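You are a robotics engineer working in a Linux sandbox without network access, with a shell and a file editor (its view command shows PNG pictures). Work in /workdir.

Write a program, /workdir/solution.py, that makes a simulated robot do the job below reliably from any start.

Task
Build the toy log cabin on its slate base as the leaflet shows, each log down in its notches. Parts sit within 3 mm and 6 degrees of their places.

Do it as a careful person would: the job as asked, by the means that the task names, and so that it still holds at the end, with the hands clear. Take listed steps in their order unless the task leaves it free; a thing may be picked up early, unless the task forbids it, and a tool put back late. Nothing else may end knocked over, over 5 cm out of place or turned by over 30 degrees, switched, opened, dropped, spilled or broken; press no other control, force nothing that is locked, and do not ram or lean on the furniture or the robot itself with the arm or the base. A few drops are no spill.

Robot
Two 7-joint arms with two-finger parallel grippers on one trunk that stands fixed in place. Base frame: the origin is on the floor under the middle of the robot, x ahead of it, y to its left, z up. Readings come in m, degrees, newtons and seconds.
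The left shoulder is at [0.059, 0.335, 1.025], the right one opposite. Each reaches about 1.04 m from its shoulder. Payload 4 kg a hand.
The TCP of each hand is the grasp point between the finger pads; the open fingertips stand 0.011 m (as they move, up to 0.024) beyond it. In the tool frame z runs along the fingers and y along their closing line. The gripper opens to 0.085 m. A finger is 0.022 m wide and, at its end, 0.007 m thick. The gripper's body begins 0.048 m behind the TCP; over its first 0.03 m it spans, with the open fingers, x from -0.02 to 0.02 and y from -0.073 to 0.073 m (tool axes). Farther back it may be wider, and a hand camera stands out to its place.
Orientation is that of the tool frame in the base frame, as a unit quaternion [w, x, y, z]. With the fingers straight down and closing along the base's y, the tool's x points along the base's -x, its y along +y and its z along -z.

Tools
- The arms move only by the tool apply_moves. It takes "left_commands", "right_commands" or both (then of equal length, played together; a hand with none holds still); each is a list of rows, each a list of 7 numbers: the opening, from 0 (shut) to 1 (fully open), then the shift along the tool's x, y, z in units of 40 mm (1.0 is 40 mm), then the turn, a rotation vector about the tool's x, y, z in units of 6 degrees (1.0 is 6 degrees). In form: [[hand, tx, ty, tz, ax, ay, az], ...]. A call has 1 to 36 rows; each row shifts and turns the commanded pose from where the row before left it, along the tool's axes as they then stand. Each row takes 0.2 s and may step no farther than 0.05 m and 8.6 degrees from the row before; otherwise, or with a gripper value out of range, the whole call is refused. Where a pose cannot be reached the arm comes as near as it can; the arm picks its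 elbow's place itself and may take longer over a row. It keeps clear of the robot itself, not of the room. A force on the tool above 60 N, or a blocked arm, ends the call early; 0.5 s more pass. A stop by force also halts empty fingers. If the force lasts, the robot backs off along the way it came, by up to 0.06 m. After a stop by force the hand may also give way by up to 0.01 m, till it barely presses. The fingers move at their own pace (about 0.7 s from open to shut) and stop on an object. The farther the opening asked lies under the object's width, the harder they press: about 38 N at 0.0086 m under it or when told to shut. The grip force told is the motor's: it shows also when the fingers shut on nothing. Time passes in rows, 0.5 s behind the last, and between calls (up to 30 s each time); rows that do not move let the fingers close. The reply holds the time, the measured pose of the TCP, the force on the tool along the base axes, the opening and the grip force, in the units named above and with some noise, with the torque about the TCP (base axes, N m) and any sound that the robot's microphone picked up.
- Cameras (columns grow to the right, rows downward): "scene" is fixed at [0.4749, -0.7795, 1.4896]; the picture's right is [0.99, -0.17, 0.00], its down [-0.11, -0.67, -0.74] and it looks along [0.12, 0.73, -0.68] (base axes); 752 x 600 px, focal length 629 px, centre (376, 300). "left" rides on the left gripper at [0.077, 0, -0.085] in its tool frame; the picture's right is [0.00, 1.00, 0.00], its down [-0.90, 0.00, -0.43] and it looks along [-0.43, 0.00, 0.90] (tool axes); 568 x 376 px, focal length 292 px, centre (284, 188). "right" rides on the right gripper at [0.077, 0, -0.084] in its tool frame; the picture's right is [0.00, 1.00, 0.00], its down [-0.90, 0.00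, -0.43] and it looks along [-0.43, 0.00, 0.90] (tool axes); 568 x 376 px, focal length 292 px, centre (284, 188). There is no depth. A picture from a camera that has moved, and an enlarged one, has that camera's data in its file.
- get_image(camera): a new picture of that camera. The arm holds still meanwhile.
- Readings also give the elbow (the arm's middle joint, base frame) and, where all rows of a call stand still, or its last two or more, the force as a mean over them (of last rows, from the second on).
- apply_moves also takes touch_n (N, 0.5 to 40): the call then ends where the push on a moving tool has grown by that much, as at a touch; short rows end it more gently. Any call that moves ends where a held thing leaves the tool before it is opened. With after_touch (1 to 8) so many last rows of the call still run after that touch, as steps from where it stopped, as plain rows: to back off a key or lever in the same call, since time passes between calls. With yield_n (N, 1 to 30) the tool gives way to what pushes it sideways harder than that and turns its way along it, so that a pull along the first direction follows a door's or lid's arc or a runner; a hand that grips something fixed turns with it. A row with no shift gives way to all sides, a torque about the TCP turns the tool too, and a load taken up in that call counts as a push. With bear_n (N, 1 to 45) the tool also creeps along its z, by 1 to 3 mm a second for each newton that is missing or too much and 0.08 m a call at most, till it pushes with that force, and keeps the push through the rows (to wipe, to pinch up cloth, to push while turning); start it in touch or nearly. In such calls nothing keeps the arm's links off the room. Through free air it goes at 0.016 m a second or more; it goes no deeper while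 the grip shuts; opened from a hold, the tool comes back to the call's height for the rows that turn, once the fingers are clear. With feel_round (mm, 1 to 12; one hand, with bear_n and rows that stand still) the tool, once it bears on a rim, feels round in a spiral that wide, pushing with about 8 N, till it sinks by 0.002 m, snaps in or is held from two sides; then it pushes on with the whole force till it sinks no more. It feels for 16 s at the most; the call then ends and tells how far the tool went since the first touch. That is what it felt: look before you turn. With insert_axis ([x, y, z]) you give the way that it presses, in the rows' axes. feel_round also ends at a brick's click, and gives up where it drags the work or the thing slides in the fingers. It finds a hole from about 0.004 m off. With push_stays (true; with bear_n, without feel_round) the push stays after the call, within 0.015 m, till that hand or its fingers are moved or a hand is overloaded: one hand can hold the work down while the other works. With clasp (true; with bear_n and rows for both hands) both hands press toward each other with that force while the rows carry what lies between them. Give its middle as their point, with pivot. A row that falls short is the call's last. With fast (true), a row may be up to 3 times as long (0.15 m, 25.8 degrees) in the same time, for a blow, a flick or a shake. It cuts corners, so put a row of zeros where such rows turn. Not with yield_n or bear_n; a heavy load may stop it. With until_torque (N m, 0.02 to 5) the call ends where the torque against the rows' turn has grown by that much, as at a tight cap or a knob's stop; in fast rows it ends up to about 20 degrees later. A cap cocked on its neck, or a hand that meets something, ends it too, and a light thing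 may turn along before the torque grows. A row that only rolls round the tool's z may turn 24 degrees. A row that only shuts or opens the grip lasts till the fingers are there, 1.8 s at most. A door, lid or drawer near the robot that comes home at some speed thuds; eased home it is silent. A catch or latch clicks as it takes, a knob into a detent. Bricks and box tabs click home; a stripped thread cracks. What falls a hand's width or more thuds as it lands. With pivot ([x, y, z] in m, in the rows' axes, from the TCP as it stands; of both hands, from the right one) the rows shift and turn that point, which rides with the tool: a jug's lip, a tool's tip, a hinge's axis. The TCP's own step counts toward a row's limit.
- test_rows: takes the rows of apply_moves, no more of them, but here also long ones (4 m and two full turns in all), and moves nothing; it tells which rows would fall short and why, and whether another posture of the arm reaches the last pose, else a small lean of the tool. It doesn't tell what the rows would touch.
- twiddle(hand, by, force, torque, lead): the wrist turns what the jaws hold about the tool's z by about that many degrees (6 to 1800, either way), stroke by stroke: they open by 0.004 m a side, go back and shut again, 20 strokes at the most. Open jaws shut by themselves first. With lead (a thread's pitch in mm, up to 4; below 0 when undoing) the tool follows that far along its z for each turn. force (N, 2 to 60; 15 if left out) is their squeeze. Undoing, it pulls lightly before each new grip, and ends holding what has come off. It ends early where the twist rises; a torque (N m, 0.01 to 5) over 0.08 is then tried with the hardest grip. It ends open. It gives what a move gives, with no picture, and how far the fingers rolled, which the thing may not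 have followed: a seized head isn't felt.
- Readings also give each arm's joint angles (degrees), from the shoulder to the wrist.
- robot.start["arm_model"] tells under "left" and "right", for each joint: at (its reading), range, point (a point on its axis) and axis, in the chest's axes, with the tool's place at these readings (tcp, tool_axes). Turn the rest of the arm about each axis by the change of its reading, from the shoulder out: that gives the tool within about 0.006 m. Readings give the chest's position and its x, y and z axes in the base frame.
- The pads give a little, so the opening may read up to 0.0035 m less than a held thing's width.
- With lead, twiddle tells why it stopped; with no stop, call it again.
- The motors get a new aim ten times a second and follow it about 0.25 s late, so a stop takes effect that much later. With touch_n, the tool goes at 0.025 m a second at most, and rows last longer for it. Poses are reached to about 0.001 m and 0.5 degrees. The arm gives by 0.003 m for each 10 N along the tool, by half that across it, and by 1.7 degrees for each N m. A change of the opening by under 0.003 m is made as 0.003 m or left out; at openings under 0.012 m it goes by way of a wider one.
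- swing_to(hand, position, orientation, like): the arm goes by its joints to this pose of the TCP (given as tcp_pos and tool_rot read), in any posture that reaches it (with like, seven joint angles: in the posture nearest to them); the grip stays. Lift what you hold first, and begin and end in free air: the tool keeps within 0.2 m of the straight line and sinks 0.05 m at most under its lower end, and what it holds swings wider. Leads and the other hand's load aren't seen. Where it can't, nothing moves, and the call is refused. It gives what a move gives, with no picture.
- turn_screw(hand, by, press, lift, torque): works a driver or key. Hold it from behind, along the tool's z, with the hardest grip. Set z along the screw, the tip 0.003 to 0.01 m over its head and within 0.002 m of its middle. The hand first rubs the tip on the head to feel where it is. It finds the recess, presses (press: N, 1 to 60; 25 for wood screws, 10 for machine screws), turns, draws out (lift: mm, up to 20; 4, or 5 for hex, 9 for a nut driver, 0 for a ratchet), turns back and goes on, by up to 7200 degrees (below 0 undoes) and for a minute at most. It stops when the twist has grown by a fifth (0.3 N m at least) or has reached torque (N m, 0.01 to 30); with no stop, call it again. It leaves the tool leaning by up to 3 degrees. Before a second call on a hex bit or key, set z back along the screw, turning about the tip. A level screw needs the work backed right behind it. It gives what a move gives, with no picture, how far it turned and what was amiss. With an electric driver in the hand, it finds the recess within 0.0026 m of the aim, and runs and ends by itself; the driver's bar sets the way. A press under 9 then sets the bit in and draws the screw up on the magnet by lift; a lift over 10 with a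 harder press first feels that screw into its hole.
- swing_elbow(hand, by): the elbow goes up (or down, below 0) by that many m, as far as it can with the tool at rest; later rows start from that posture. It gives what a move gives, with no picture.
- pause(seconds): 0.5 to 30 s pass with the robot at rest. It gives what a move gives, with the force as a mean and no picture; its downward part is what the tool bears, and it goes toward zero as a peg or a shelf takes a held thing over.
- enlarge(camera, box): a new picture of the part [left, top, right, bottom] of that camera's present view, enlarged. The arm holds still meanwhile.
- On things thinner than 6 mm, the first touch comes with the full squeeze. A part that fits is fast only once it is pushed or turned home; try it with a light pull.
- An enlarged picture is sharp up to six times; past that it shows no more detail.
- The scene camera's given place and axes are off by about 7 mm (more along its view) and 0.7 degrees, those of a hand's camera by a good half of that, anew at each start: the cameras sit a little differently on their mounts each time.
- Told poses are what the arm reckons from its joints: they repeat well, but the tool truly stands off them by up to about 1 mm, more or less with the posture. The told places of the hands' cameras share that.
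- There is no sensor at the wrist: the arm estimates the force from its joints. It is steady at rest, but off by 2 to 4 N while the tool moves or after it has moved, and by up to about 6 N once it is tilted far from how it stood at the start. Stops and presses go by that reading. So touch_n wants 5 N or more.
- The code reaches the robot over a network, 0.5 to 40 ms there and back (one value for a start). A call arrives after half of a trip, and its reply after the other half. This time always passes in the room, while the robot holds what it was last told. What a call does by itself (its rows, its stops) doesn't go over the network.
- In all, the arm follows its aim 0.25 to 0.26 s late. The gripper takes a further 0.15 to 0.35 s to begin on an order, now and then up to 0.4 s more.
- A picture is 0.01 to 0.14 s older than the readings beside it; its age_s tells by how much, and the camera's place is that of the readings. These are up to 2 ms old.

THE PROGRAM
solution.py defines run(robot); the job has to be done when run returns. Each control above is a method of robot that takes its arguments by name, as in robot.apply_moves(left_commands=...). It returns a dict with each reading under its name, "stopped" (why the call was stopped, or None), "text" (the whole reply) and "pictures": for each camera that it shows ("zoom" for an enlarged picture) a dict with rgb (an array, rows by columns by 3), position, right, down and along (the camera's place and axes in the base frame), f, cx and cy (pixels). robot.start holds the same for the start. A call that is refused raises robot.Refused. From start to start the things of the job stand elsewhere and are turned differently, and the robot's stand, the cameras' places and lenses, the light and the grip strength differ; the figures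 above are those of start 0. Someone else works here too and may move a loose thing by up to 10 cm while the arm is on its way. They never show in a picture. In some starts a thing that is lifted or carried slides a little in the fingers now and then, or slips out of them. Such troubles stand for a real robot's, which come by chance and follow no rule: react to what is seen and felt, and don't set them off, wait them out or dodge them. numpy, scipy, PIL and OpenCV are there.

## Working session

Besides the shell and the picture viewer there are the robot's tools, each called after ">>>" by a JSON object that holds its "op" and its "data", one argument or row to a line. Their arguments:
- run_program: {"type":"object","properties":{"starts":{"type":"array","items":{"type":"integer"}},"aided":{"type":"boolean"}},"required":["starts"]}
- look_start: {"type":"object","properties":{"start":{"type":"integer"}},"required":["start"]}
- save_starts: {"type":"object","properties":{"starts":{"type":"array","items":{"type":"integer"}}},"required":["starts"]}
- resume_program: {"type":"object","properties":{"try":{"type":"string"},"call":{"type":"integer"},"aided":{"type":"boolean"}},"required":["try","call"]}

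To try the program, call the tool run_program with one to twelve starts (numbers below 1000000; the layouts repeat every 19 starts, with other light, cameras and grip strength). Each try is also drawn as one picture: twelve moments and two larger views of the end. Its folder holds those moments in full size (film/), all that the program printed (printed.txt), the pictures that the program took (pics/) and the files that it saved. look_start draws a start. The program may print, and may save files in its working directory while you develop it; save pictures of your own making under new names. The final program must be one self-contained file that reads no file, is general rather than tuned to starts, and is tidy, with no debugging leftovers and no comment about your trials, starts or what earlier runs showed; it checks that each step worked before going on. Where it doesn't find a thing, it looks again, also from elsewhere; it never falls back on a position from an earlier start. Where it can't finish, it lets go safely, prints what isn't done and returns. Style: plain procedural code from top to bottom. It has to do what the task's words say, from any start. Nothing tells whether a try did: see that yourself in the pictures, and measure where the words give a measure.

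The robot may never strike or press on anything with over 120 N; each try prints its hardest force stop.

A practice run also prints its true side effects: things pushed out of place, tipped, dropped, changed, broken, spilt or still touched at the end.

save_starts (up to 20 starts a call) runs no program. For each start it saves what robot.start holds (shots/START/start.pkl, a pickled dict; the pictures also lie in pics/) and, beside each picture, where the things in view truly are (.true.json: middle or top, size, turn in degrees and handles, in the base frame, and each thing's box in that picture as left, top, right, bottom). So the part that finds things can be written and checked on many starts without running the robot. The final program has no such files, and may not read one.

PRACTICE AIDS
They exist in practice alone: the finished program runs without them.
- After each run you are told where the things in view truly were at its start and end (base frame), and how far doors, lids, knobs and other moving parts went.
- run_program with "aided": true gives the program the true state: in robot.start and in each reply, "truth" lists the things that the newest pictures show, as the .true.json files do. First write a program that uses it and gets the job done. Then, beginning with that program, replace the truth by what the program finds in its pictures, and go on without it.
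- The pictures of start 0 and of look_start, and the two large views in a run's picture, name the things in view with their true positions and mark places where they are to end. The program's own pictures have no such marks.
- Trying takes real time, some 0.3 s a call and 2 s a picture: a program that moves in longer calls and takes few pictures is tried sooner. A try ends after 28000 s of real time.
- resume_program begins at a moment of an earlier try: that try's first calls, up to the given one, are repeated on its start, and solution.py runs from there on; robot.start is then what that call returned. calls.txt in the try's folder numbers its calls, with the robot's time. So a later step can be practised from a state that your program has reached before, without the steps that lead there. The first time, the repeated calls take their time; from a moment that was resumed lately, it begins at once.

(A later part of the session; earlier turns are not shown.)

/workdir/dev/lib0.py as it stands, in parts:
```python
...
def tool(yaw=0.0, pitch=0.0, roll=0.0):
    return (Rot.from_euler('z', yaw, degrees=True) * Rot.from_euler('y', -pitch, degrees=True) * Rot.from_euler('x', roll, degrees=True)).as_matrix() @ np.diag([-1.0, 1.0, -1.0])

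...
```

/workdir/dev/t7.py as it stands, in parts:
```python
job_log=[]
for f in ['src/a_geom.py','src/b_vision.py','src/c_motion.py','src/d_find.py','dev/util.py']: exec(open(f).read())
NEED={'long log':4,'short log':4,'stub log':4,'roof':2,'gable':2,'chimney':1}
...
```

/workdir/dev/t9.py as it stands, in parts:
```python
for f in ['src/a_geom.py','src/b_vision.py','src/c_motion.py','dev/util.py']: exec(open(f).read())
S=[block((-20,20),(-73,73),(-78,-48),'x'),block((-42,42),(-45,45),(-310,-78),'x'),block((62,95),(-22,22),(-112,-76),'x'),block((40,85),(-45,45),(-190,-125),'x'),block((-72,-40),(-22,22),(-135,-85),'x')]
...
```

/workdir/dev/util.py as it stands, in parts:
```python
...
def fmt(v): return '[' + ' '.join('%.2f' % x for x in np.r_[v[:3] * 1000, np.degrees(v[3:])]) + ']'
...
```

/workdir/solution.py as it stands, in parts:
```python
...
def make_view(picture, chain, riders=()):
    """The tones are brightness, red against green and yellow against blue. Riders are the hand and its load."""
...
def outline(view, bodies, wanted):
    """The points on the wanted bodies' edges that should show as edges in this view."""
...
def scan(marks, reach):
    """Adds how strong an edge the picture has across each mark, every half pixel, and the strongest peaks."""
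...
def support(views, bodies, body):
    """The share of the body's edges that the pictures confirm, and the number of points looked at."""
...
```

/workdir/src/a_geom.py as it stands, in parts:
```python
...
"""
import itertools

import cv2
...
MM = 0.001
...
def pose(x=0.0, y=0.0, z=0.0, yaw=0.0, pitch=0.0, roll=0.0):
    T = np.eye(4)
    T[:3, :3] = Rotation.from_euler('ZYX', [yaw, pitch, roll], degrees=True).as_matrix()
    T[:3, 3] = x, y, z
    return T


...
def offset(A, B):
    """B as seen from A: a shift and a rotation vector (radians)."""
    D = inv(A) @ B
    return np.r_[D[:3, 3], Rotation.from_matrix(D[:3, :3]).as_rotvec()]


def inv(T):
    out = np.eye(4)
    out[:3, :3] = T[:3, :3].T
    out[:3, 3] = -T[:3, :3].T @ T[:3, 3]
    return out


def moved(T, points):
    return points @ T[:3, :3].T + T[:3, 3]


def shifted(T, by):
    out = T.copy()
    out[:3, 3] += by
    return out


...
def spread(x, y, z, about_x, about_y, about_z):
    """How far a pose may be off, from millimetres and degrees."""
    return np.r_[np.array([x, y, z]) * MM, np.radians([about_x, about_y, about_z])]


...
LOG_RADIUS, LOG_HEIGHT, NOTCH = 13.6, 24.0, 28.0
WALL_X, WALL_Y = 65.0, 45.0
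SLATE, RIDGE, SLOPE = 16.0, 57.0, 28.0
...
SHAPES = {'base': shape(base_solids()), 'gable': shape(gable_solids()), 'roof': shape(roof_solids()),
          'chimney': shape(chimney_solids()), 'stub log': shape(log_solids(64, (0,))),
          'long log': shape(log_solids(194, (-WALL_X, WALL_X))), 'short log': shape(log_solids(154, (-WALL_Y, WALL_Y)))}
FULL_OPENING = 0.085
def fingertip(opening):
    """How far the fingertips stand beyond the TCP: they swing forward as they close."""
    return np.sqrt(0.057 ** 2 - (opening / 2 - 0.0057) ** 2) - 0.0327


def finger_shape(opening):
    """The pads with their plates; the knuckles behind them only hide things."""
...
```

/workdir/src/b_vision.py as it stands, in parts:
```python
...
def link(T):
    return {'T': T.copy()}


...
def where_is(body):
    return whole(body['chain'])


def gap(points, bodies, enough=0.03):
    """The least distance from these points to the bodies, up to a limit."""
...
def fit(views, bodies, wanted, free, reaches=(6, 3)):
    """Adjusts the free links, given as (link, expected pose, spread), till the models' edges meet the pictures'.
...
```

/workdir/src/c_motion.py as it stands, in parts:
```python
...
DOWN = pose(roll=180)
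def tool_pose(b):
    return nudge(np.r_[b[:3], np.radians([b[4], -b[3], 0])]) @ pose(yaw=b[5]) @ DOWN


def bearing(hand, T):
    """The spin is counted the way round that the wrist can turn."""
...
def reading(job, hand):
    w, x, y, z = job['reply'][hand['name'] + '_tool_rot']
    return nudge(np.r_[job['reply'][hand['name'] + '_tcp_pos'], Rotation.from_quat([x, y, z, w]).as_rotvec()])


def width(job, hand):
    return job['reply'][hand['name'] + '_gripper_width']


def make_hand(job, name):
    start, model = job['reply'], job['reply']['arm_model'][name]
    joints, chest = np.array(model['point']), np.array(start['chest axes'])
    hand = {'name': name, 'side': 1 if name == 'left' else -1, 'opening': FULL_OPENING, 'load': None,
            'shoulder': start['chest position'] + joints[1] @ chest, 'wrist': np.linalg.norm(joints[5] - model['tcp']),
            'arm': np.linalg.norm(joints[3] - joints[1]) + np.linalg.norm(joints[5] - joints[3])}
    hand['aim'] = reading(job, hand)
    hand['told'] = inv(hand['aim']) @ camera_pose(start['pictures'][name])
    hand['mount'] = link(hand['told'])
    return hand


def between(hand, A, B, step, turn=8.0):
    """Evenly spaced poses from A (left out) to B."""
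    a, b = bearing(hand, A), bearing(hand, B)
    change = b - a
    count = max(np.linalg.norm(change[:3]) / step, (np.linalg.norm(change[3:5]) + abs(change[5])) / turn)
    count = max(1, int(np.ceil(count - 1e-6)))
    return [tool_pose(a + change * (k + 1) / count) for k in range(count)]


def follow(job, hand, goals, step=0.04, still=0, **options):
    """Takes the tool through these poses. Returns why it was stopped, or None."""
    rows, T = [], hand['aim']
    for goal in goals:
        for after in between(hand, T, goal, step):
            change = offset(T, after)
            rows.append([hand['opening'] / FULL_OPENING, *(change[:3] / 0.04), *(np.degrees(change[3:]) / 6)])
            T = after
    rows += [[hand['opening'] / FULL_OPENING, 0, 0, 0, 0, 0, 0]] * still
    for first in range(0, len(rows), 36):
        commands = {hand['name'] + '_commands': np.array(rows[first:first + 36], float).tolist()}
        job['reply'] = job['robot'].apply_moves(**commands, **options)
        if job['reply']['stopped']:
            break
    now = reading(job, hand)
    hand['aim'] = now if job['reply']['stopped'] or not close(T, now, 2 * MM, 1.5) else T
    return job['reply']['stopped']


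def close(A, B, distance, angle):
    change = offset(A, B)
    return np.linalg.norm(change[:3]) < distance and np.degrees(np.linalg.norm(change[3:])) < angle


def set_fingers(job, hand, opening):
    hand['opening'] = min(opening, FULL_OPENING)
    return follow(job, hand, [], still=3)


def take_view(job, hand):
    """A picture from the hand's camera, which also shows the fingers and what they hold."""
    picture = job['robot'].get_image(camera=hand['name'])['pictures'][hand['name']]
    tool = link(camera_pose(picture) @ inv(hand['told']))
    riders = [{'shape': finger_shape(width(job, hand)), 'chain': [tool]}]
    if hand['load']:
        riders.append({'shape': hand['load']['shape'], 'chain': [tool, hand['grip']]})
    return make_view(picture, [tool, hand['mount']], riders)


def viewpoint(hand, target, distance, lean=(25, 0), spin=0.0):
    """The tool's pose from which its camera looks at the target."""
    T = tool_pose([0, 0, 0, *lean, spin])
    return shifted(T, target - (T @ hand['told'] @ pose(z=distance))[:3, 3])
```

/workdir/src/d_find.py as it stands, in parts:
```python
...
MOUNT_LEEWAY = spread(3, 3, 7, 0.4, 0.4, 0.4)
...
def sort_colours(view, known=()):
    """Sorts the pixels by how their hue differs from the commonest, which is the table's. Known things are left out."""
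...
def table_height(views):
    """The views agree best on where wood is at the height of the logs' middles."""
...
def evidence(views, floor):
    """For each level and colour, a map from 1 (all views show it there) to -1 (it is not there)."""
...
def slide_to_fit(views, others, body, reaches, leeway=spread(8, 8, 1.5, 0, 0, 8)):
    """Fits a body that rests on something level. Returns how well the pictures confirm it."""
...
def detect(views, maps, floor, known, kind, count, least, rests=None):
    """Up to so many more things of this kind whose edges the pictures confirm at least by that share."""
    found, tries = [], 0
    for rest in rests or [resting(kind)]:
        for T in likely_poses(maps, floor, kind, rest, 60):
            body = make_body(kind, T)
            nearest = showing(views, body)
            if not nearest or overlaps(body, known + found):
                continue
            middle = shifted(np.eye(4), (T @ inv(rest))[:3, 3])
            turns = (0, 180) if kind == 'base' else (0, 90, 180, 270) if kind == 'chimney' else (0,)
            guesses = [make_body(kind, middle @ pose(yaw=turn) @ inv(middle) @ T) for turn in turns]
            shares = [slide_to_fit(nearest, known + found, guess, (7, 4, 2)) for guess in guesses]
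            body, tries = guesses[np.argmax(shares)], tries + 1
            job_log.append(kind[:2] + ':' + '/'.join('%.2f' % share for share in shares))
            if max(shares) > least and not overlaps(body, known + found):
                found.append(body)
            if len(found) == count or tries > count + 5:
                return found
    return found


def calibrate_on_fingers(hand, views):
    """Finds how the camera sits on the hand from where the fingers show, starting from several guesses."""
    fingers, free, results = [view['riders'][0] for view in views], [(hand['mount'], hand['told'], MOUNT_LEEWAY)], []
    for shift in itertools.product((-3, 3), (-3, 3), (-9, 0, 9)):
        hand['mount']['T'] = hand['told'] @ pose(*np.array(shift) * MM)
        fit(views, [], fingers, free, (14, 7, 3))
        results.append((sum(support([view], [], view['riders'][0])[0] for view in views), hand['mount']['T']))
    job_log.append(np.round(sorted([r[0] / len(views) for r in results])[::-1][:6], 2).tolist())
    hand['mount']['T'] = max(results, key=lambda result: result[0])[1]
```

View /workdir/dev/m.png

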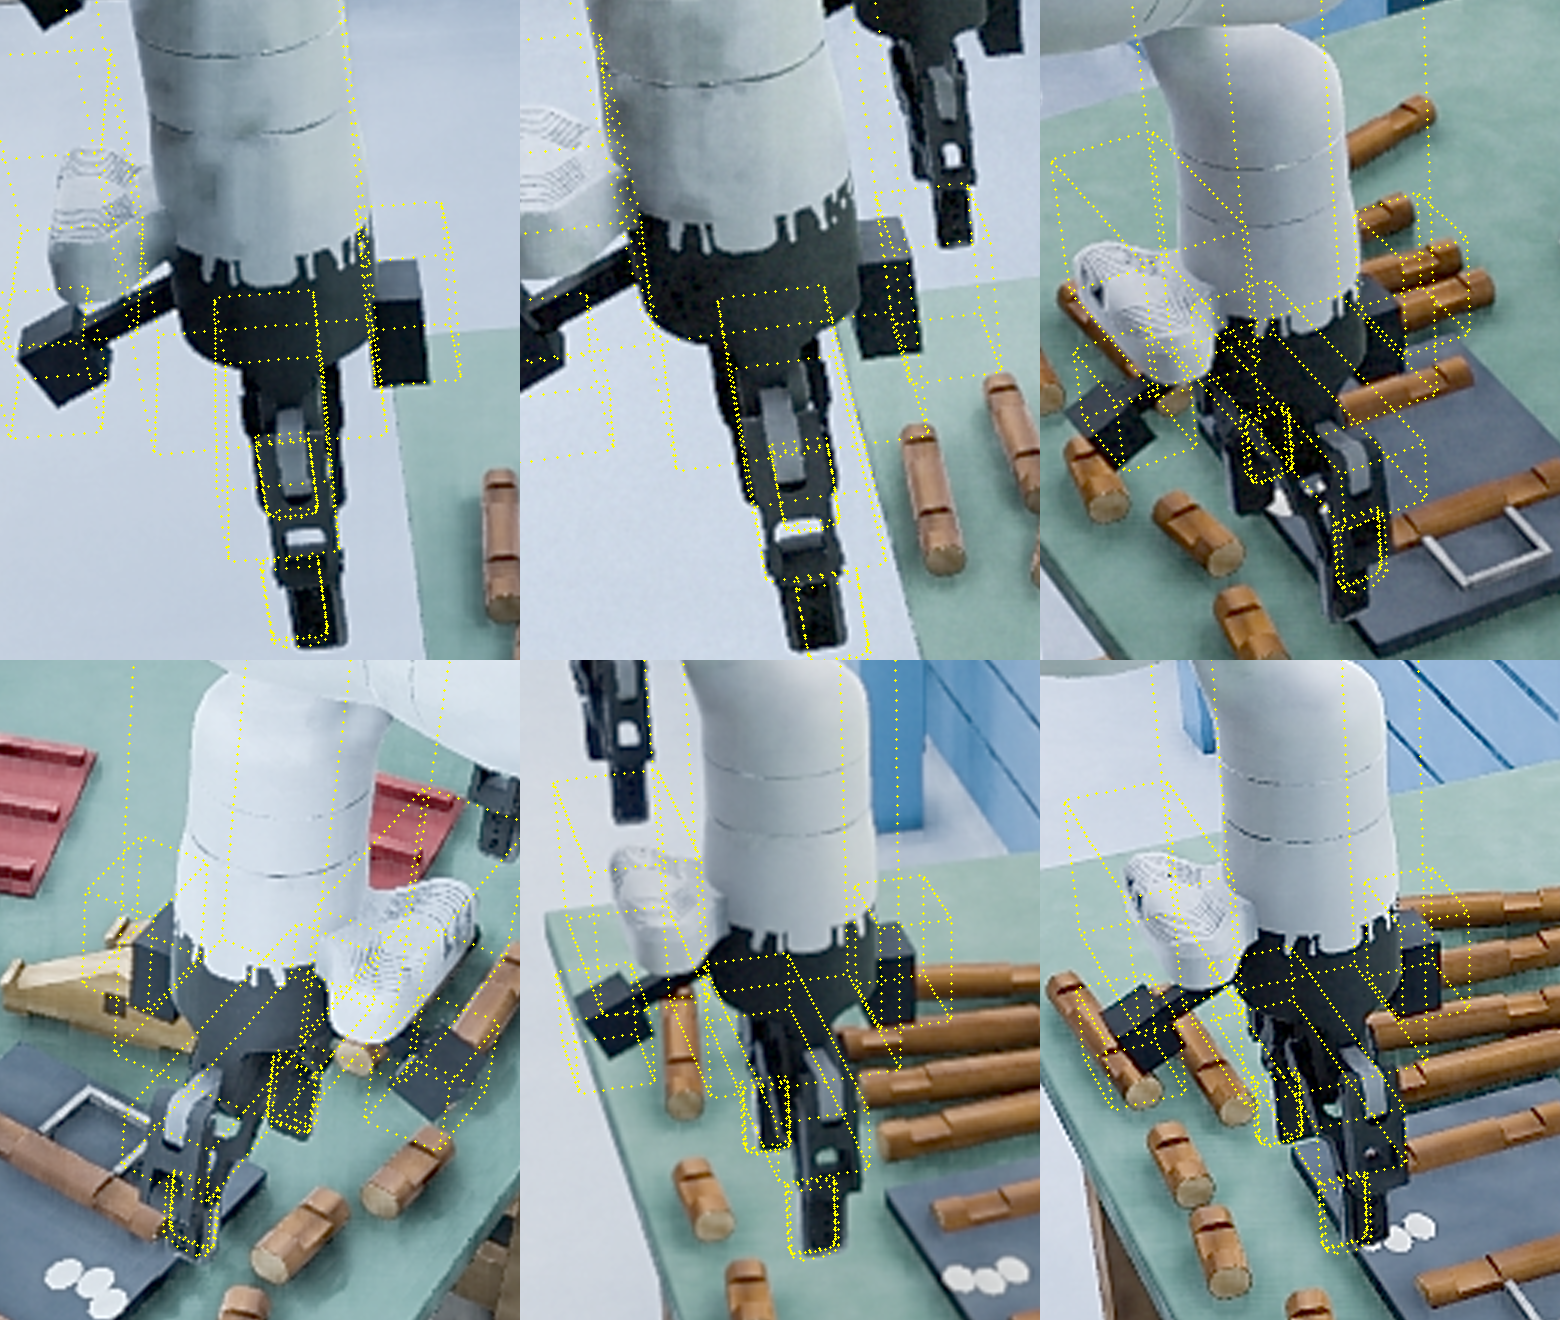

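```bash
cd /workdir && python3 - <<'EOF'
s=open('src/a_geom.py').read()
s+='''

def hand_points(opening):
    """Points all over the fingers, the gripper's body, its camera and the wrist, in the tool's frame."""
    tip, half = fingertip(opening) / MM, opening / 2 / MM
    boxes = [((-22, 22), (-48, 48), (-95, -70)), ((-42, 42), (-42, 42), (-250, -90)), ((62, 98), (-15, 15), (-114, -76)),
             ((40, 85), (-45, 45), (-190, -125)), ((-60, -38), (-14, 14), (-135, -86))]
    boxes += [((-20, 20), (side * half, side * (half + 31)), (-75, tip - 40)) for side in (-1, 1)]
    points = [piece['points'] for piece in finger_shape(opening)['solids'][:3] + finger_shape(opening)['solids'][4:7]]
    points.append(finger_shape(opening)['edges'][::2, :3])
    for box in boxes:
        grid = np.stack(np.meshgrid(*[np.linspace(a, b, int(abs(b - a) / 16) + 2) for a, b in box]), -1).reshape(-1, 3)
        points.append(grid[((grid == grid.min(0)) | (grid == grid.max(0))).any(1)] * MM)
    return np.vstack(points)
'''
s=s.replace('''    points = [piece['points'] for piece in finger_shape(opening)['solids'][:3] + finger_shape(opening)['solids'][4:7]]
    points.append(finger_shape(opening)['edges'][::2, :3])
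''','''    fingers = finger_shape(opening)
    points = [fingers['points'], fingers['edges'][::2, :3]]
''')
open('src/a_geom.py','w').write(s)

s=open('src/c_motion.py').read()
s=s.replace("""            'arm': np.linalg.norm(joints[3] - joints[1]) + np.linalg.norm(joints[5] - joints[3])}""",
"""            'upper arm': np.linalg.norm(joints[3] - joints[1]), 'forearm': np.linalg.norm(joints[5] - joints[3])}""")
s=s.replace('''def between(''','''def strain(hand, T):
    """How awkward this pose of the tool is for the arm: 0 if it is easy, infinite if it is out of reach."""
    upper, fore = hand['upper arm'], hand['forearm']
    reach = T[:3, 3] - hand['wrist'] * T[:3, 2] - hand['shoulder']
    length = np.linalg.norm(reach)
    spare = upper + fore - length
    if spare < 6 * MM or length < 0.3 or T[2, 2] > -0.45:
        return np.inf
    out = reach / length
    down = out * out[2] - [0, 0, 1]
    cosine = (fore ** 2 + length ** 2 - upper ** 2) / (2 * fore * length)
    forearm = out * cosine + down / np.linalg.norm(down) * np.sqrt(1 - cosine ** 2)
    bend = np.degrees(np.arccos(forearm @ T[:3, 2])) * np.sign((T[:3, 2] - forearm) @ (down - out) + 0.3)
    spin = hand['side'] * bearing(hand, T)[5]
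    if bend > 105 or not -165 < spin < 130:
        return np.inf
    return max(0, 1 - spare / 0.03) ** 2 * 3 + max(0, 1 - bend / 25) ** 2 * 2 + max(0, abs(spin + 15) / 50 - 2) ** 2


def between(''')
a=s.index('def follow(');b=s.index('def close(')
s=s[:a]+'''def follow(job, hand, goals, step=0.04, still=0, **options):
    """Takes the tool through these poses. Returns why it was stopped, or None."""
    rows, T = [], hand['aim']
    for goal in goals:
        for after in between(hand, T, goal, step):
            change = offset(T, after)
            rows.append([hand['opening'] / FULL_OPENING, *(change[:3] / 0.04), *(np.degrees(change[3:]) / 6)])
            T = after
    rows += [[hand['opening'] / FULL_OPENING, 0, 0, 0, 0, 0, 0]] * still
    for first in range(0, len(rows), 36):
        commands = {hand['name'] + '_commands': np.array(rows[first:first + 36], float).tolist()}
        job['reply'] = job['robot'].apply_moves(**commands, **options)
        if job['reply']['stopped']:
            note('stopped', job['reply']['stopped'][:90])
            T = reading(job, hand)
            break
    hand['aim'] = T
    return job['reply']['stopped']


def reach_for(job, hand, goals, step=0.04):
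    """A move through free air that ends at rest. Tells whether the tool got there."""
    for _ in range(2):
        if follow(job, hand, goals, step, still=2):
            return False
        if close(goals[-1], reading(job, hand), 1.5 * MM, 1.2):
            return True
        note('short', fmt(offset(goals[-1], reading(job, hand))), job['reply'][hand['name'] + '_joint angles'])
        hand['aim'], goals = reading(job, hand), goals[-1:]
    return False


def feel_for(job, hand, goal, force=6):
    """A slow, straight move that ends at a touch. Tells how much of the way is left."""
    way = goal[:3, 3] - hand['aim'][:3, 3]
    way /= max(np.linalg.norm(way), 1e-9)
    stopped = follow(job, hand, [goal], 5 * MM, touch_n=force)
    left = (goal[:3, 3] - reading(job, hand)[:3, 3]) @ way
    if stopped and 'as was asked' in stopped:
        hand['aim'] = shifted(goal, -left * way)
    return left


def travel(job, hand, goal, margin=15 * MM):
    """Goes to the goal as low as the things on the table allow, and no farther out than at either end."""
    points = hand_points(width(job, hand) if hand['load'] else max(width(job, hand), hand['opening']))
    if hand['load']:
        points = np.vstack([moved(hand['grip']['T'], hand['load']['shape']['edges'][::3, :3]), points])
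    path = [hand['aim']] + between(hand, hand['aim'], goal, 13 * MM, 2.6)
    farthest = np.array([(moved(T, points) @ [1, 0, -0.4] + 0.4 * T[2, 3]).max() for T in path])
    limit = np.maximum(np.linspace(farthest[0], farthest[-1], len(path)), job['free out to'])
    path = [shifted(T, [min(0, allowed - x), 0, 0]) for T, allowed, x in zip(path, limit, farthest)]
    heights = []
    for T in path:
        cloud = moved(T, points)
        lift = max(0, job['floor'] + LOG_HEIGHT * MM + 8 * MM - cloud[:, 2].min())
        while gap(cloud + [0, 0, lift], standing(job), margin) < margin:
            lift += 6 * MM
        heights.append(T[2, 3] + lift)
    heights = np.array([max(heights[max(0, k - 3):k + 4]) for k in range(len(path))])
    heights = np.minimum(np.maximum.accumulate(heights), np.maximum.accumulate(heights[::-1])[::-1])
    path = [shifted(T, [0, 0, z - T[2, 3]]) for T, z in zip(path, heights)]
    rise = between(hand, hand['aim'], path[0], 20 * MM) + [path[0]]
    return reach_for(job, hand, rise + path[3:-1:3] + [path[-1]] + between(hand, path[-1], goal, 20 * MM), 0.045)


def standing(job):
    return job['cabin'] + job['loose']


'''+s[b:]
s=s.replace("""    hand['opening'] = min(opening, FULL_OPENING)
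    return follow(job, hand, [], still=3)""","""    hand['opening'] = min(opening, FULL_OPENING)
    return follow(job, hand, [], still=4)""")
open('src/c_motion.py','w').write(s)

s=open('src/d_find.py').read()
s=s.replace("job_log.append(kind[:2] + ':' + '/'.join('%.2f' % share for share in shares))","note('detect', kind, np.round(shares, 2), quiet=True)")
s=s.replace("    job_log.append(np.round(sorted([r[0] / len(views) for r in results])[::-1][:6], 2).tolist())\n","")
open('src/d_find.py','w').write(s)
EOF
cat > src/e_survey.py <<'EOF'


# ---------------------------------------------------------------- surveying the table

KIT = {'long log': 4, 'short log': 4, 'stub log': 4, 'roof': 2, 'gable': 2, 'chimney': 1}
VIEW_LEEWAY = spread(0.7, 0.7, 0.7, 0.06, 0.06, 0.06)


def park(job, hand):
    """Takes the hand back off the table, to its own side."""
    if job['working'] is hand:
        travel(job, hand, tool_pose([0.42, hand['side'] * 0.42, 1.03, 15, 0, 0]))
        job['working'] = None


def take_turn(job, hand):
    """Only one hand is over the table at a time."""
    if job['working'] and job['working'] is not hand:
        park(job, job['working'])
    job['working'] = hand


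def look_from(job, hand, goals):
    take_turn(job, hand)
    views = []
    for goal in goals:
        travel(job, hand, goal)
        views.append(take_view(job, hand))
    return views


def overview(job, hand, shift=0.0):
    """Pictures straight down on the hand's half of the table."""
    if not hand['load']:
        hand['opening'] = FULL_OPENING
    spots = [[x + shift, hand['side'] * (y + shift), 1.1] for x, y in ((0.58, 0.12), (0.77, 0.12), (0.77, 0.38), (0.58, 0.38))]
    return look_from(job, hand, [viewpoint(hand, spot, 0.0) for spot in spots])


def adjust(job, views, reaches, mounts=()):
    """Fits all known things and the views to each other, and the cameras' mounts if they are given."""
    base = job['cabin'][0]
    free = [(view['chain'][0], view['told'], VIEW_LEEWAY) for view in views] + list(mounts)
    free.append((base['chain'][0], where_is(base), spread(4, 4, 4, 0, 0, 1.5)))
    for body in job['loose']:
        free.append((body['chain'][0], where_is(body), spread(2, 2, 0.7, 0, 0, 1.5)))
    fingers = [view['riders'][0] for view in views] if mounts else []
    fit(views, standing(job), standing(job) + fingers, free, reaches)
    job['floor'] = where_is(base)[2, 3] - SLATE * MM


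def missing(job):
    have = [body['kind'] for body in standing(job) + [hand['load'] for hand in job['hands'] if hand['load']]]
    return {kind: count - have.count(kind) for kind, count in KIT.items() if count > have.count(kind)}


def find_base(job, views):
    for view in views:
        sort_colours(view)
    floor = table_height(views)
    job['cabin'] = detect(views, evidence(views, floor), floor, [], 'base', 1, 0.55)
    return bool(job['cabin'])


def find_parts(job, views, mounts=()):
    """Finds the loose parts anew: first the plain cases, then those that the others partly hide."""
    job['loose'] = []
    adjust(job, views, (8, 4), mounts)
    for least in (0.8, 0.65):
        for view in views:
            sort_colours(view, standing(job))
        maps = evidence(views, job['floor'])
        for kind, count in missing(job).items():
            job['loose'] += detect(views, maps, job['floor'], standing(job), kind, count, least)
        adjust(job, views, (3,), mounts)
        if not missing(job):
            break
    note('survey', missing(job), round(job['floor'], 4))


def first_survey(job):
    """Finds the base and the parts, and with them how the cameras sit on the hands."""
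    views = []
    for shift in (0.0, 0.04, -0.04):
        for hand in job['hands']:
            views += overview(job, hand, shift)
            calibrate_on_fingers(hand, views[-3:-1])
        if find_base(job, views):
            break
    else:
        return False
    middle = where_is(job['cabin'][0])[:3, 3]
    for hand in job['hands'][::-1]:
        side = hand['side']
        views += look_from(job, hand, [viewpoint(hand, middle, 0.27, (25, -side * 15), side * 60),
                                       viewpoint(hand, middle, 0.27, (20, -side * 20), -side * 90)])
    find_parts(job, views, [(hand['mount'], hand['told'], MOUNT_LEEWAY) for hand in job['hands']])
    job['free out to'] = max(moved(where_is(job['cabin'][0]), SHAPES['base']['points'])[:, 0])
    note('mounts', *[fmt(offset(hand['told'], hand['mount']['T'])) for hand in job['hands']])
    return True


def survey(job):
    """Looks the whole table over again, and once more from other places if something is missing."""
    views = []
    for shift in (0.0, 0.04):
        for hand in sorted(job['hands'], key=lambda hand: hand is not job['working']):
            views += overview(job, hand, shift)
        find_parts(job, views)
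        if not missing(job):
            break
EOF
cat > src/f_plan.py <<'EOF'


# ---------------------------------------------------------------- the leaflet's steps, and how to hold each part

def make_slot(kind, name, x, y, z, yaw=0.0):
    return {'kind': kind, 'name': f'{name} {kind}', 'T': pose(x * MM, y * MM, z * MM, yaw), 'part': None}


def leaflet():
    """The places of all parts in the base's frame, in the leaflet's order."""
    slots, walls = [], (('left', -WALL_X), ('right', WALL_X))
    for course, z in (('lower', LOG_HEIGHT / 2), ('upper', LOG_HEIGHT * 1.5)):
        slots.append(make_slot('long log', f'{course} back', 0, WALL_Y, z))
        slots += [make_slot('stub log', f'{course} {side}', x, -WALL_Y, z) for side, x in walls]
        slots += [make_slot('short log', f'{course} {side}', x, 0, z + LOG_HEIGHT / 2, 90) for side, x in walls]
    eaves = LOG_HEIGHT * 2.5
    slots += [make_slot('long log', name, 0, y, eaves) for name, y in (('top back', WALL_Y), ('top front', -WALL_Y))]
    slots += [make_slot('gable', side, x, 0, eaves, 90) for side, x in walls]
    slots.append(make_slot('chimney', 'stone', 102.5, 0, 0))
    for side, yaw in (('back', 90), ('front', -90)):
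        slots.append(make_slot('roof', side, 0, 0, eaves + RIDGE, yaw))
        slots[-1]['T'] = slots[-1]['T'] @ pose(pitch=SLOPE) @ pose(x=40.2 * MM)
    return slots


def likenesses(kind):
    """The turns that leave a part looking the same."""
    yaws, rolls = (0,) if kind == 'chimney' else (0, 180), (0, 180) if 'log' in kind else (0,)
    return [pose(yaw=yaw, roll=roll) for yaw in yaws for roll in rolls]


def grips(kind):
    """Ways to hold a part: the tool's pose in the part's frame, the width between the pads and a cost.

    The tool may lean along the pads' faces, and on a round log also across them."""
    def grip(point, yaw, size, lean, deep, roll=0, cost=0.0):
        T = pose(*np.array(point) * MM, yaw) @ pose(roll=roll) @ pose(pitch=-lean) @ DOWN
        return {'T': T @ pose(z=deep * MM - fingertip(size * MM)), 'width': size * MM,
                'cost': cost + ((lean - 15) / 20) ** 2 + (roll / 18) ** 2}

    leans = range(-20, 41, 10)
    if kind == 'stub log':
        return [grip((0, 0, 0), yaw, 64, lean, deep, cost=(6 - deep) / 4) for yaw in (90, 270) for lean in leans for deep in (6, 3)]
    if 'log' in kind:
        return [grip((0, 0, 0), yaw, 27, lean, deep, roll, (7 - deep) / 4) for yaw in (0, 180) for lean in leans
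                for deep in (7, 5, 3) for roll in (0, -8, 8, -14, 14, -20, 20, -26, 26)]
    if kind == 'gable':
        return [grip((0, 0, 30), yaw, 26.4, lean, 4) for yaw in (0, 180) for lean in leans]
    if kind == 'chimney':
        return [grip((9.5, 0, 122), yaw, 25.5 if yaw % 180 else 30, lean, 6) for yaw in (0, 90, 180, 270) for lean in leans]
    found = []
    for yaw, lean, x in itertools.product((0, 180), range(-10, 56, 5), (-14, 0, 14)):
        corners = moved(pose(pitch=-lean) @ DOWN, finger_shape(0.012)['solids'][0]['points'] - [0, 0, fingertip(0.012)])
        found.append(grip((x, 0, 5.5 - corners[:, 2].min() / MM), yaw, 12, lean, 0, cost=abs(x) / 14))
    return found


def lead_in(kind):
    """Where a part waits to be measured and from where it goes straight down, as shifts in its own frame."""
    if kind == 'chimney':
        return pose(x=18 * MM, z=24 * MM), pose(z=11 * MM)
    if kind == 'roof':
        return pose(z=24 * MM), pose(z=9 * MM)
    return pose(z=28 * MM), pose(z=10 * MM)


BACK_OFF = pose(z=-55 * MM)


def room(job, T, size, play, others):
    """How much room the hand has on its way to this pose and while it shuts."""
    wide, shut = job['hand points'](size + 2 * play), job['hand points'](size)
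    cloud = np.vstack([moved(T, shut)] + [moved(T @ pose(z=-back * MM), wide) for back in (0, 12, 30, 55)])
    return min(gap(cloud, others, 6 * MM), 2 * (cloud[:, 2].min() - job['floor']))


def choose(job, slot, parts):
    """The best part, hand and grip for this place, or None."""
    kind, cabin = slot['kind'], where_is(job['cabin'][0])
    options, ways = [], grips(kind)
    for part, hand, way in itertools.product(parts, job['hands'], ways):
        for start in [where_is(part) @ turn for turn in likenesses(kind) if turn[0, 0] > 0]:
            pick = start @ way['T']
            cost = way['cost'] + strain(hand, pick)
            for turn in [turn for turn in likenesses(kind) if turn[2, 2] > 0 and cost < np.inf]:
                seat = cabin @ slot['T'] @ turn
                place = seat @ way['T']
                total = cost + strain(hand, place) + 3 * np.linalg.norm(place[:3, 3] - pick[:3, 3])
                if total < np.inf:
                    total += 0.3 * (strain(hand, shifted(pick, [0, 0, 0.05])) + strain(hand, shifted(place, [0, 0, 0.04])))
                    total += abs(bearing(hand, place)[5] - bearing(hand, pick)[5]) / 120
                    options.append((total, part, hand, way, start, turn, pick, place))
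    best = {'cost': np.inf}
    for cost, part, hand, way, start, turn, pick, place in sorted(options, key=lambda option: option[0]):
        if cost >= best['cost']:
            break
        others = [body for body in standing(job) if body is not part]
        there = room(job, place, way['width'], 3 * MM, others)
        for play in (6 * MM, 4 * MM, 2.5 * MM) if there > 1 * MM else ():
            here = room(job, pick, way['width'], play, others)
            total = cost + sum(max(0, 1 - space / (5 * MM)) ** 2 * 4 for space in (here, there, play))
            if here > 1 * MM and total < best['cost']:
                best = {'cost': total, 'part': part, 'hand': hand, 'grip': way['T'], 'width': way['width'], 'play': play,
                        'start': inv(where_is(part)) @ start, 'turn': turn}
                best['note'] = (np.round([here * 1e3, there * 1e3, play * 1e3], 1), bearing(hand, pick).round(2), bearing(hand, place).round(2))  # note
    return best if 'part' in best else None
EOF
cat > dev/t10.py <<'EOF'
def note(*a,**k): pass
for f in ['src/a_geom.py','src/b_vision.py','src/c_motion.py','src/d_find.py','src/e_survey.py','src/f_plan.py','dev/util.py']: exec(open(f).read())
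import functools
np.set_printoptions(suppress=True,linewidth=200)
for st in sys.argv[1:]:
    L,mounts,known,truth=pickle.load(open('/tmp/start%s.pkl'%st,'rb'))
    job={'reply':pickle.load(open('shots/%s/start.pkl'%st,'rb')),'floor':0.74,'cabin':known[:1],'loose':known[1:],'hand points':functools.lru_cache(None)(hand_points)}
    job['hands']=[make_hand(job,n) for n in ('left','right')]
    for slot in leaflet():
        t0=time.time()
        p=choose(job,slot,[b for b in job['loose'] if b['kind']==slot['kind']])
        if not p: print(st,slot['name'],'NONE');continue
        print(st,slot['name'][:18].ljust(18),p['hand']['name'][0],'%.1f %.1fs'%(p['cost'],time.time()-t0),*p['note'])
        b=p['part'];job['loose']=[x for x in job['loose'] if x is not b];b['chain']=[known[0]['chain'][0],link(slot['T'])];job['cabin'].append(b)
EOF
python3 dev/t10.py 0 7
```

```text
0 lower back long lo l 2.6 0.9s [6. 5. 6.] [ 0.76  0.22  0.77 10.15  7.76 -1.59] [   0.75    0.06    0.79    6.01  -11.28 -100.96]
0 lower left stub lo l 0.5 0.1s [6.  4.9 6. ] [ 0.56  0.17  0.76  9.88 -1.55 -8.91] [  0.68   0.13   0.78   9.84  -1.78 -10.26]
0 lower right stub l r 0.8 0.2s [4.5 3.8 6. ] [  0.55   0.07   0.76  18.7   -7.08 -20.73] [  0.65   0.01   0.78  19.68  -3.56 -10.26]
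0 lower left short l l 1.4 0.9s [5.8 6.  6. ] [  0.61   0.34   0.77   0.92  -9.96 -84.73] [  0.72   0.13   0.8    9.84  -1.78 -10.26]
0 lower right short  r 1.5 0.7s [6. 6. 6.] [  0.61  -0.25   0.77  -0.37 -20.   -91.05] [  0.7   -0.     0.8   19.68  -3.56 -10.26]
0 upper back long lo l 2.3 0.6s [5.9 6.  6. ] [0.77 0.27 0.77 9.48 8.57 3.15] [   0.75    0.06    0.81    6.01  -11.28 -100.96]
0 upper left stub lo l 0.7 0.1s [6.  4.9 6. ] [ 0.56 -0.01  0.76  9.96 -0.9  -5.16] [  0.68   0.13   0.8    9.84  -1.78 -10.26]
0 upper right stub l l 1.0 0.1s [4.5 4.9 4. ] [ 0.54 -0.13  0.76  9.85  1.75 10.07] [  0.65   0.01   0.8    9.84  -1.78 -10.26]
0 upper left short l l 1.5 0.5s [5.5 6.  6. ] [  0.55   0.31   0.77  -1.47 -19.95 -94.22] [  0.72   0.13   0.82  19.68  -3.56 -10.26]
0 upper right short  l 1.7 0.3s [6. 6. 6.] [   0.54   -0.25    0.77   -3.49  -19.69 -100.04] [  0.7   -0.     0.82  19.68  -3.56 -10.26]
0 top back long log  l 2.7 0.4s [4.6 6.  6. ] [ 0.74  0.37  0.77 10.14  7.78 -1.5 ] [   0.75    0.06    0.83    6.01  -11.28 -100.96]
0 top front long log l 1.8 0.2s [6. 6. 6.] [ 0.75  0.46  0.77  9.3   3.67 21.51] [ 0.67  0.07  0.83  1.78  9.84 79.74]
0 left gable         r 2.2 0.1s [5.9 6.  6. ] [ 0.73 -0.16  0.79 29.87  2.82  5.4 ] [  0.71   0.13   0.86  29.52  -5.34 -10.26]
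0 right gable        r 0.9 0.0s [6. 6. 6.] [ 0.79 -0.21  0.79 10.   -0.12 -0.69] [  0.7   -0.     0.87   9.84  -1.78 -10.26]
0 stone chimney      r 1.9 0.1s [6. 6. 6.] [ 0.61 -0.4   0.88  1.84  9.83 79.37] [  0.69  -0.05   0.9    9.84  -1.78 -10.26]
0 back roof          r 11.2 0.6s [6. 6. 6.] [ 0.85 -0.34  0.77 49.31 -8.31 -9.56] [  0.74   0.06   0.89  21.65  -3.92 -10.26]
0 front roof         r 1.4 0.6s [6. 6. 6.] [ 0.69 -0.35  0.77 14.98 -0.77 -2.94] [  0.66   0.07   0.88  42.31  -7.66 -10.26]
7 lower back long lo l 2.5 0.8s [5.1 4.  6. ] [ 0.76  0.22  0.77 20.45  6.56 -4.56] [  0.79   0.06   0.79  13.87 -16.4  -72.11]
7 lower left stub lo l 0.7 0.1s [6.  4.9 6. ] [  0.58   0.07   0.76   9.72  -2.35 -13.6 ] [ 0.69  0.09  0.78  9.44  3.31 19.3 ]
7 lower right stub l l 0.9 0.1s [6.  3.8 6. ] [ 0.58 -0.13  0.76 17.49  9.69 28.99] [ 0.73 -0.03  0.78 18.88  6.61 19.3 ]
7 lower left short l l 1.5 0.9s [5.3 6.  6. ] [ 0.62  0.37  0.77  0.11 20.   89.69] [ 0.73  0.1   0.8  18.88  6.61 19.3 ]
7 lower right short  r 1.6 0.6s [5.6 6.  6. ] [ 0.62 -0.28  0.77 -0.24 20.   90.69] [ 0.77 -0.02  0.8  18.88  6.61 19.3 ]
7 upper back long lo l 2.5 0.6s [5.7 6.  6. ] [ 0.76  0.29  0.77 20.76  5.5  -7.5 ] [  0.79   0.06   0.81  13.87 -16.4  -72.11]
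7 upper left stub lo l 0.7 0.1s [6.  4.9 6. ] [ 0.55  0.17  0.76 10.    0.24  1.38] [ 0.69  0.09  0.8   9.44  3.31 19.3 ]
7 upper right stub l r 0.9 0.0s [6.  4.9 6. ] [  0.55  -0.03   0.76   9.55  -2.95 -17.18] [ 0.73 -0.03  0.8   9.44  3.31 19.3 ]
7 upper left short l l 1.8 0.5s [5.6 6.  6. ] [ 0.55  0.37  0.77 -2.44 19.85 97.01] [ 0.73  0.1   0.82 18.88  6.61 19.3 ]
7 upper right short  r 1.7 0.2s [6. 6. 6.] [ 0.56 -0.27  0.77 -1.33 19.96 93.82] [ 0.77 -0.02  0.82 18.88  6.61 19.3 ]
7 top back long log  l 2.8 0.5s [4.9 6.  6. ] [ 0.77  0.37  0.77 18.96 10.09  5.68] [  0.79   0.06   0.83  13.87 -16.4  -72.11]
7 top front long log l 2.1 0.2s [3.6 6.  6. ] [ 0.77  0.44  0.77  9.9  -1.43 -8.2 ] [  0.71   0.03   0.83   3.31  -9.44 -70.7 ]
7 left gable         r 1.4 0.1s [6. 6. 6.] [ 0.75 -0.16  0.79 19.79 -2.89 -8.32] [ 0.73  0.1   0.86 18.88  6.61 19.3 ]
7 right gable        r 0.9 0.0s [6. 6. 6.] [ 0.72 -0.23  0.79 19.95 -1.47 -4.21] [ 0.77 -0.02  0.86 18.88  6.61 19.3 ]
7 stone chimney      r 2.0 0.1s [6. 6. 6.] [  0.58  -0.41   0.88  -5.65  19.19 106.41] [ 0.79 -0.06  0.89 18.88  6.61 19.3 ]
7 back roof          r 7.1 0.6s [6. 6. 6.] [ 0.87 -0.33  0.77 49.98  1.35  1.54] [ 0.78  0.05  0.89 20.76  7.27 19.3 ]
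7 front roof         r 1.7 0.6s [6. 6. 6.] [ 0.69 -0.37  0.77  4.99 -0.37 -4.29] [ 0.71  0.03  0.88 31.14 10.91 19.3 ]
```

```bash
cd /workdir && python3 - <<'EOF'
s=open('src/c_motion.py').read()
s=s.replace("""    return max(0, 1 - spare / 0.03) ** 2 * 3 + max(0, 1 - bend / 25) ** 2 * 2 + max(0, abs(spin + 15) / 50 - 2) ** 2
""","""    excess = [1.7 * (1 - spare / 0.03), 1.2 * (1 - bend / 25), abs(spin + 15) / 50 - 2, -hand['side'] * T[1, 3] / 0.12]
    return float((np.maximum(excess, 0) ** 2).sum())
""")
s=s.replace("""    return make_view(picture, [tool, hand['mount']], riders)
""","""    return dict(make_view(picture, [tool, hand['mount']], riders), told=tool['T'].copy())


def as_told(view, T):
    \"\"\"A pose in the arm's own reckoning, which is slightly off from what the fitted view shows.\"\"\"
    return view['told'] @ inv(view['chain'][0]['T']) @ T
""")
s=s.replace("hand_points(width(job, hand) if hand['load'] else max(width(job, hand), hand['opening']))","hand_points(round(max(width(job, hand), hand['opening']), 3))")
open('src/c_motion.py','w').write(s)
s=open('src/a_geom.py').read()
s=s.replace("def hand_points(","@functools.cache\ndef hand_points(").replace("import itertools\n","import functools\nimport itertools\n")
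open('src/a_geom.py','w').write(s)
s=open('src/f_plan.py').read()
s=s.replace("job['hand points']","hand_points")
s=s.replace("pose(x=40.2 * MM)","pose(x=40.5 * MM)")
s=s.replace('''    """Where a part waits to be measured and from where it goes straight down, as shifts in its own frame."""
    if kind == 'chimney':
        return pose(x=18 * MM, z=24 * MM), pose(z=11 * MM)
    if kind == 'roof':
        return pose(z=24 * MM), pose(z=9 * MM)
''','''    """Where a part waits to be measured and from where it goes straight down, as shifts from its place."""
    if kind == 'chimney':
        return pose(x=18 * MM, z=24 * MM), pose(z=11 * MM)
    if kind == 'roof':
        return pose(x=-1 * MM, z=24 * MM), pose(x=-1 * MM, z=9 * MM)
''')
open('src/f_plan.py','w').write(s)
EOF
cat > src/g_build.py <<'EOF'


# ---------------------------------------------------------------- picking up and setting down

TOOL_LEEWAY = spread(2, 2, 2, 0.2, 0.2, 0.2)


def without(bodies, body):
    return [other for other in bodies if other is not body]


def register(job, view, reaches=(9, 5, 2)):
    """Finds where the hand truly is among the known things."""
    fit([view], standing(job), standing(job), [(view['chain'][0], view['told'], TOOL_LEEWAY)], reaches)


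def holding(job, hand):
    return abs(width(job, hand) - hand['size']) < 4.5 * MM


def back_off(job, hand):
    reach_for(job, hand, [hand['aim'] @ BACK_OFF], 15 * MM)


def pick(job, plan):
    """Looks at the part from close by, takes it and tells whether it is in the hand."""
    hand, part = plan['hand'], plan['part']
    take_turn(job, hand)
    hand['opening'], hand['size'] = plan['width'] + 2 * plan['play'], plan['width']
    expected = where_is(part)
    if not travel(job, hand, expected @ plan['start'] @ plan['grip'] @ BACK_OFF):
        return False
    view = take_view(job, hand)
    register(job, view)
    share = slide_to_fit([view], without(standing(job), part), part, (8, 4, 2), spread(4, 4, 0.7, 0, 0, 4))
    note('pre', '%.2f' % share, 'tool', fmt(offset(view['told'], view['chain'][0]['T'])), 'part', fmt(offset(expected, where_is(part))), view=view, job=job)
    if share < 0.6:
        return False
    goal = as_told(view, where_is(part) @ plan['start'] @ plan['grip'])
    reach_for(job, hand, [goal @ pose(z=-40 * MM)])
    left = feel_for(job, hand, goal, 7)
    if left > 2 * MM:
        note('blocked', left)
        back_off(job, hand)
        return False
    hand['grip'] = link(inv(reading(job, hand)) @ goal @ inv(plan['grip']))
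    hand['grip']['T'][1, 3] = inv(plan['grip'])[1, 3]
    set_fingers(job, hand, 0.0)
    note('grip', width(job, hand), job['reply'][hand['name'] + '_contact_force'], fmt(offset(goal, reading(job, hand))))
    if not holding(job, hand):
        set_fingers(job, hand, plan['width'] + 2 * plan['play'])
        back_off(job, hand)
        return False
    hand['load'], job['loose'] = part, without(job['loose'], part)
    return True


def measure_load(job, hand):
    """Measures the held part and the cabin in one picture. Returns the view if both are made out."""
    view = take_view(job, hand)
    fingers, load = view['riders']
    register(job, view)
    before, slide, results = hand['grip']['T'], link(np.eye(4)), []
    pads = pose(z=fingertip(hand['size']) - 8 * MM)
    grip = link(inv(pads) @ before)
    load['chain'] = [view['chain'][0], link(pads), slide, grip]
    roll = 2 if hand['load']['kind'] in ('long log', 'short log') else 0
    slips = sorted(itertools.product((0, -7, 7), (0, 7), (0, -9, 9, -18, 18)), key=np.linalg.norm)
    for x, z, pitch in slips:
        slide['T'], grip['T'] = pose(x=x * MM, z=z * MM, pitch=pitch), inv(pads) @ before
        free = [(slide, slide['T'], spread(3, 0.7, 3, 0.5, 3, 0.7)), (grip, grip['T'], spread(0, 0, 0, roll, 0, 0))]
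        fit([view], standing(job), [load], free, (9, 5, 2))
        results.append((support([view], standing(job), load)[0], pads @ slide['T'] @ grip['T']))
        if results[-1][0] > 0.75:
            break
    share, hand['grip']['T'] = max(results, key=lambda result: result[0])
    load['chain'] = [view['chain'][0], hand['grip']]
    cabin_share = support([view], standing(job), job['cabin'][0])[0]
    note('load', len(results), '%.2f %.2f' % (share, cabin_share), 'tool', fmt(offset(view['told'], view['chain'][0]['T'])), 'grip', fmt(offset(before, hand['grip']['T'])), view=view, job=job)
    return view if share > 0.5 and cabin_share > 0.5 else None


def let_go(job, hand):
    """Eases off, opens a little and draws back. The part is then a loose one, where the hand left it."""
    part = hand['load']
    follow(job, hand, [reading(job, hand)])
    part['chain'] = [link(reading(job, hand) @ hand['grip']['T'])]
    set_fingers(job, hand, hand['size'] + 7 * MM)
    hand['load'] = None
    job['loose'].append(part)
    back_off(job, hand)


def set_down(job, hand, slot, turn):
    """Lowers the held part into its place. Tells whether it went all the way down."""
    waiting, ready = lead_in(slot['kind'])
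    seat = where_is(job['cabin'][0]) @ slot['T']
    if not travel(job, hand, seat @ waiting @ turn @ inv(hand['grip']['T'])):
        return False
    for attempt in range(4):
        view = measure_load(job, hand) if holding(job, hand) else None
        if view is None:
            return False
        hover, start, end = [as_told(view, seat @ lead @ turn @ inv(hand['grip']['T']))
                             for lead in (waiting, ready, pose(x=ready[0, 3], z=-2 * MM))]
        reach_for(job, hand, [shifted(start, seat[:3, 2] * 4 * MM), start], 10 * MM)
        note('ready', fmt(offset(start @ hand['grip']['T'], reading(job, hand) @ hand['grip']['T'])), job['reply'][hand['name'] + '_joint angles'])
        high = feel_for(job, hand, end, 5) - 2 * MM
        note('touch', '%.2f' % (high * 1e3), job['reply'][hand['name'] + '_contact_force'], fmt(offset(end @ hand['grip']['T'], reading(job, hand) @ hand['grip']['T'])))
        for _ in range(3):
            if high < 0.8 * MM or not holding(job, hand):
                break
            follow(job, hand, [shifted(hand['aim'], -2.5 * MM * seat[:3, 2])], still=1)
            high = (reading(job, hand)[:3, 3] - end[:3, 3]) @ seat[:3, 2] - 2 * MM
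            note('press', '%.2f' % (high * 1e3), job['reply'][hand['name'] + '_contact_force'])
        if not holding(job, hand):
            return False
        if high < 1.5 * MM:
            return True
        reach_for(job, hand, [shifted(start, seat[:3, 2] * 4 * MM), hover], 10 * MM)
    return False


def misplacement(job, part, slot):
    """How far the part is from this place: a distance and an angle."""
    errors = [offset(where_is(job['cabin'][0]) @ slot['T'], where_is(part) @ turn) for turn in likenesses(part['kind'])]
    error = min(errors, key=lambda error: np.linalg.norm(error[3:]))
    note('seat', slot['name'], fmt(error))
    return np.linalg.norm(error[:3]), np.degrees(np.linalg.norm(error[3:]))


def confirm(job, hand, part, slot):
    """Looks at the part that was just set down, and counts it as built in if it lies in its place."""
    view = take_view(job, hand)
    base = job['cabin'][0]
    seat = link(slot['T'] @ min(likenesses(part['kind']), key=lambda turn: np.linalg.norm(offset(where_is(base) @ slot['T'] @ turn, where_is(part))[3:])))
    part['chain'] = [base['chain'][0], seat]
    free = [(view['chain'][0], view['told'], TOOL_LEEWAY), (seat, seat['T'], spread(1.5, 1.5, 0.7, 1, 1, 2))]
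    fit([view], standing(job), standing(job), free, (9, 5, 2))
    share = support([view], standing(job), part)[0]
    distance, angle = misplacement(job, part, slot)
    note('confirm', '%.2f' % share, view=view, job=job)
    if share > 0.55 and distance < 2.4 * MM and angle < 5:
        job['loose'], slot['part'] = without(job['loose'], part), part
        job['cabin'].append(part)
    else:
        part['chain'] = [link(where_is(part))]
    return slot['part'] is not None


def fill(job, slot):
    for attempt in range(3):
        plan = choose(job, slot, [part for part in job['loose'] if part['kind'] == slot['kind']])
        note('PLAN', slot['name'], *([plan['hand']['name'], '%.1f' % plan['cost'], *plan['note']] if plan else []), job=job)
        if plan and pick(job, plan):
            hand, part = plan['hand'], plan['part']
            if not set_down(job, hand, slot, plan['turn']):
                return False
            let_go(job, hand)
            if confirm(job, hand, part, slot):
                return True
            return False
        survey(job)
    return False


def run(robot):
    job = {'robot': robot, 'reply': robot.start, 'cabin': [], 'loose': [], 'working': None, 'floor': 0.0, 'free out to': 9.0}
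    job['hands'] = [make_hand(job, name) for name in ('left', 'right')]
    for hand in job['hands']:
        take_turn(job, hand)
    slots = leaflet()
    if first_survey(job):
        for slot in slots:
            if not fill(job, slot):
                break
    park(job, job['working'])
    print('Not done:', [slot['name'] for slot in slots if not slot['part']])
EOF
cat > dev/z_dev.py <<'EOF'


import pickle, time
from PIL import Image
np.set_printoptions(suppress=True, linewidth=200)
NOTES = {'n': 0, 'file': None, 'job': None, 'truth': None}
def fmt(v): return '[' + ' '.join('%.1f' % x for x in np.r_[v[:3] * 1000, np.degrees(v[3:])]) + ']'
def note(tag, *values, view=None, job=None, quiet=False):
    NOTES['job'] = job or NOTES['job']
    if NOTES['file'] is None: NOTES['file'] = open('notes.txt', 'w')
    t = NOTES['job']['reply']['t'] if NOTES['job'] else 0
    extra = ''
    if view is not None:
        NOTES['n'] += 1; extra = '#%d' % NOTES['n']
        bodies = standing(job)
        im = cv2.resize((255 * (view['rgb'] / 255) ** 0.7).astype(np.uint8), None, fx=1.5, fy=1.5, interpolation=cv2.INTER_CUBIC)
        m = scan(outline(view, bodies, bodies + view['riders']), 3)
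        for a, o in zip(m['at'], (m['peak'] * (np.abs(m['peak_at']) < 1.2)).max(1, initial=0) > 0.3):
            cv2.circle(im, tuple(int(v) for v in ((a + 0.5) * 1.5 - 0.5) * 16), 14, (0, 255, 0) if o else (255, 0, 255), -1, cv2.LINE_AA, 4)
        Image.fromarray(im).save('v%03d.jpg' % NOTES['n'], quality=88)
        strip = lambda b: {'kind': b.get('kind'), 'chain': b['chain']}
        pickle.dump(dict(view={k: (v.astype(np.float16) if k == 'rgb' else v) for k, v in view.items() if k not in ('tones', 'colours')}, cabin=[strip(b) for b in job['cabin']], loose=[strip(b) for b in job['loose']], truth=NOTES['truth']), open('v%03d.pkl' % NOTES['n'], 'wb'))
    print('%4.0f' % t, tag, *values, extra, file=NOTES['file'], flush=True)
_run = run
class Spy:
    def __init__(self, robot): self._r = robot
    def __getattr__(self, k):
        v = getattr(self._r, k)
        if k in ('start', 'Refused'): return v
        def call(*a, **kw):
            r = v(*a, **kw)
            if r.get('truth') and r.get('pictures'): NOTES['truth'] = r['truth']
            if 'sound' in r['text'] or 'hear' in r['text']: note('SOUND', [l for l in r['text'].split('\n') if 'sound' in l or 'hear' in l])
            return r
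        return call
def run(robot):
    _run(Spy(robot))
    note('END', 'cpu %.0f' % time.process_time())
EOF
cat > build.sh <<'EOF'
#!/bin/bash
cd /workdir
if [ "$1" = final ]; then
  cat src/[a-z]_*.py | grep -v -E '^\s*note\(|# note$' > solution.py
else
  cat src/[a-z]_*.py dev/z_dev.py > solution.py
fi
python3 -c "compile(open('solution.py').read(),'solution.py','exec')" && wc -l solution.py
EOF
chmod +x build.sh; ./build.sh
```

```text
1168 solution.py
```

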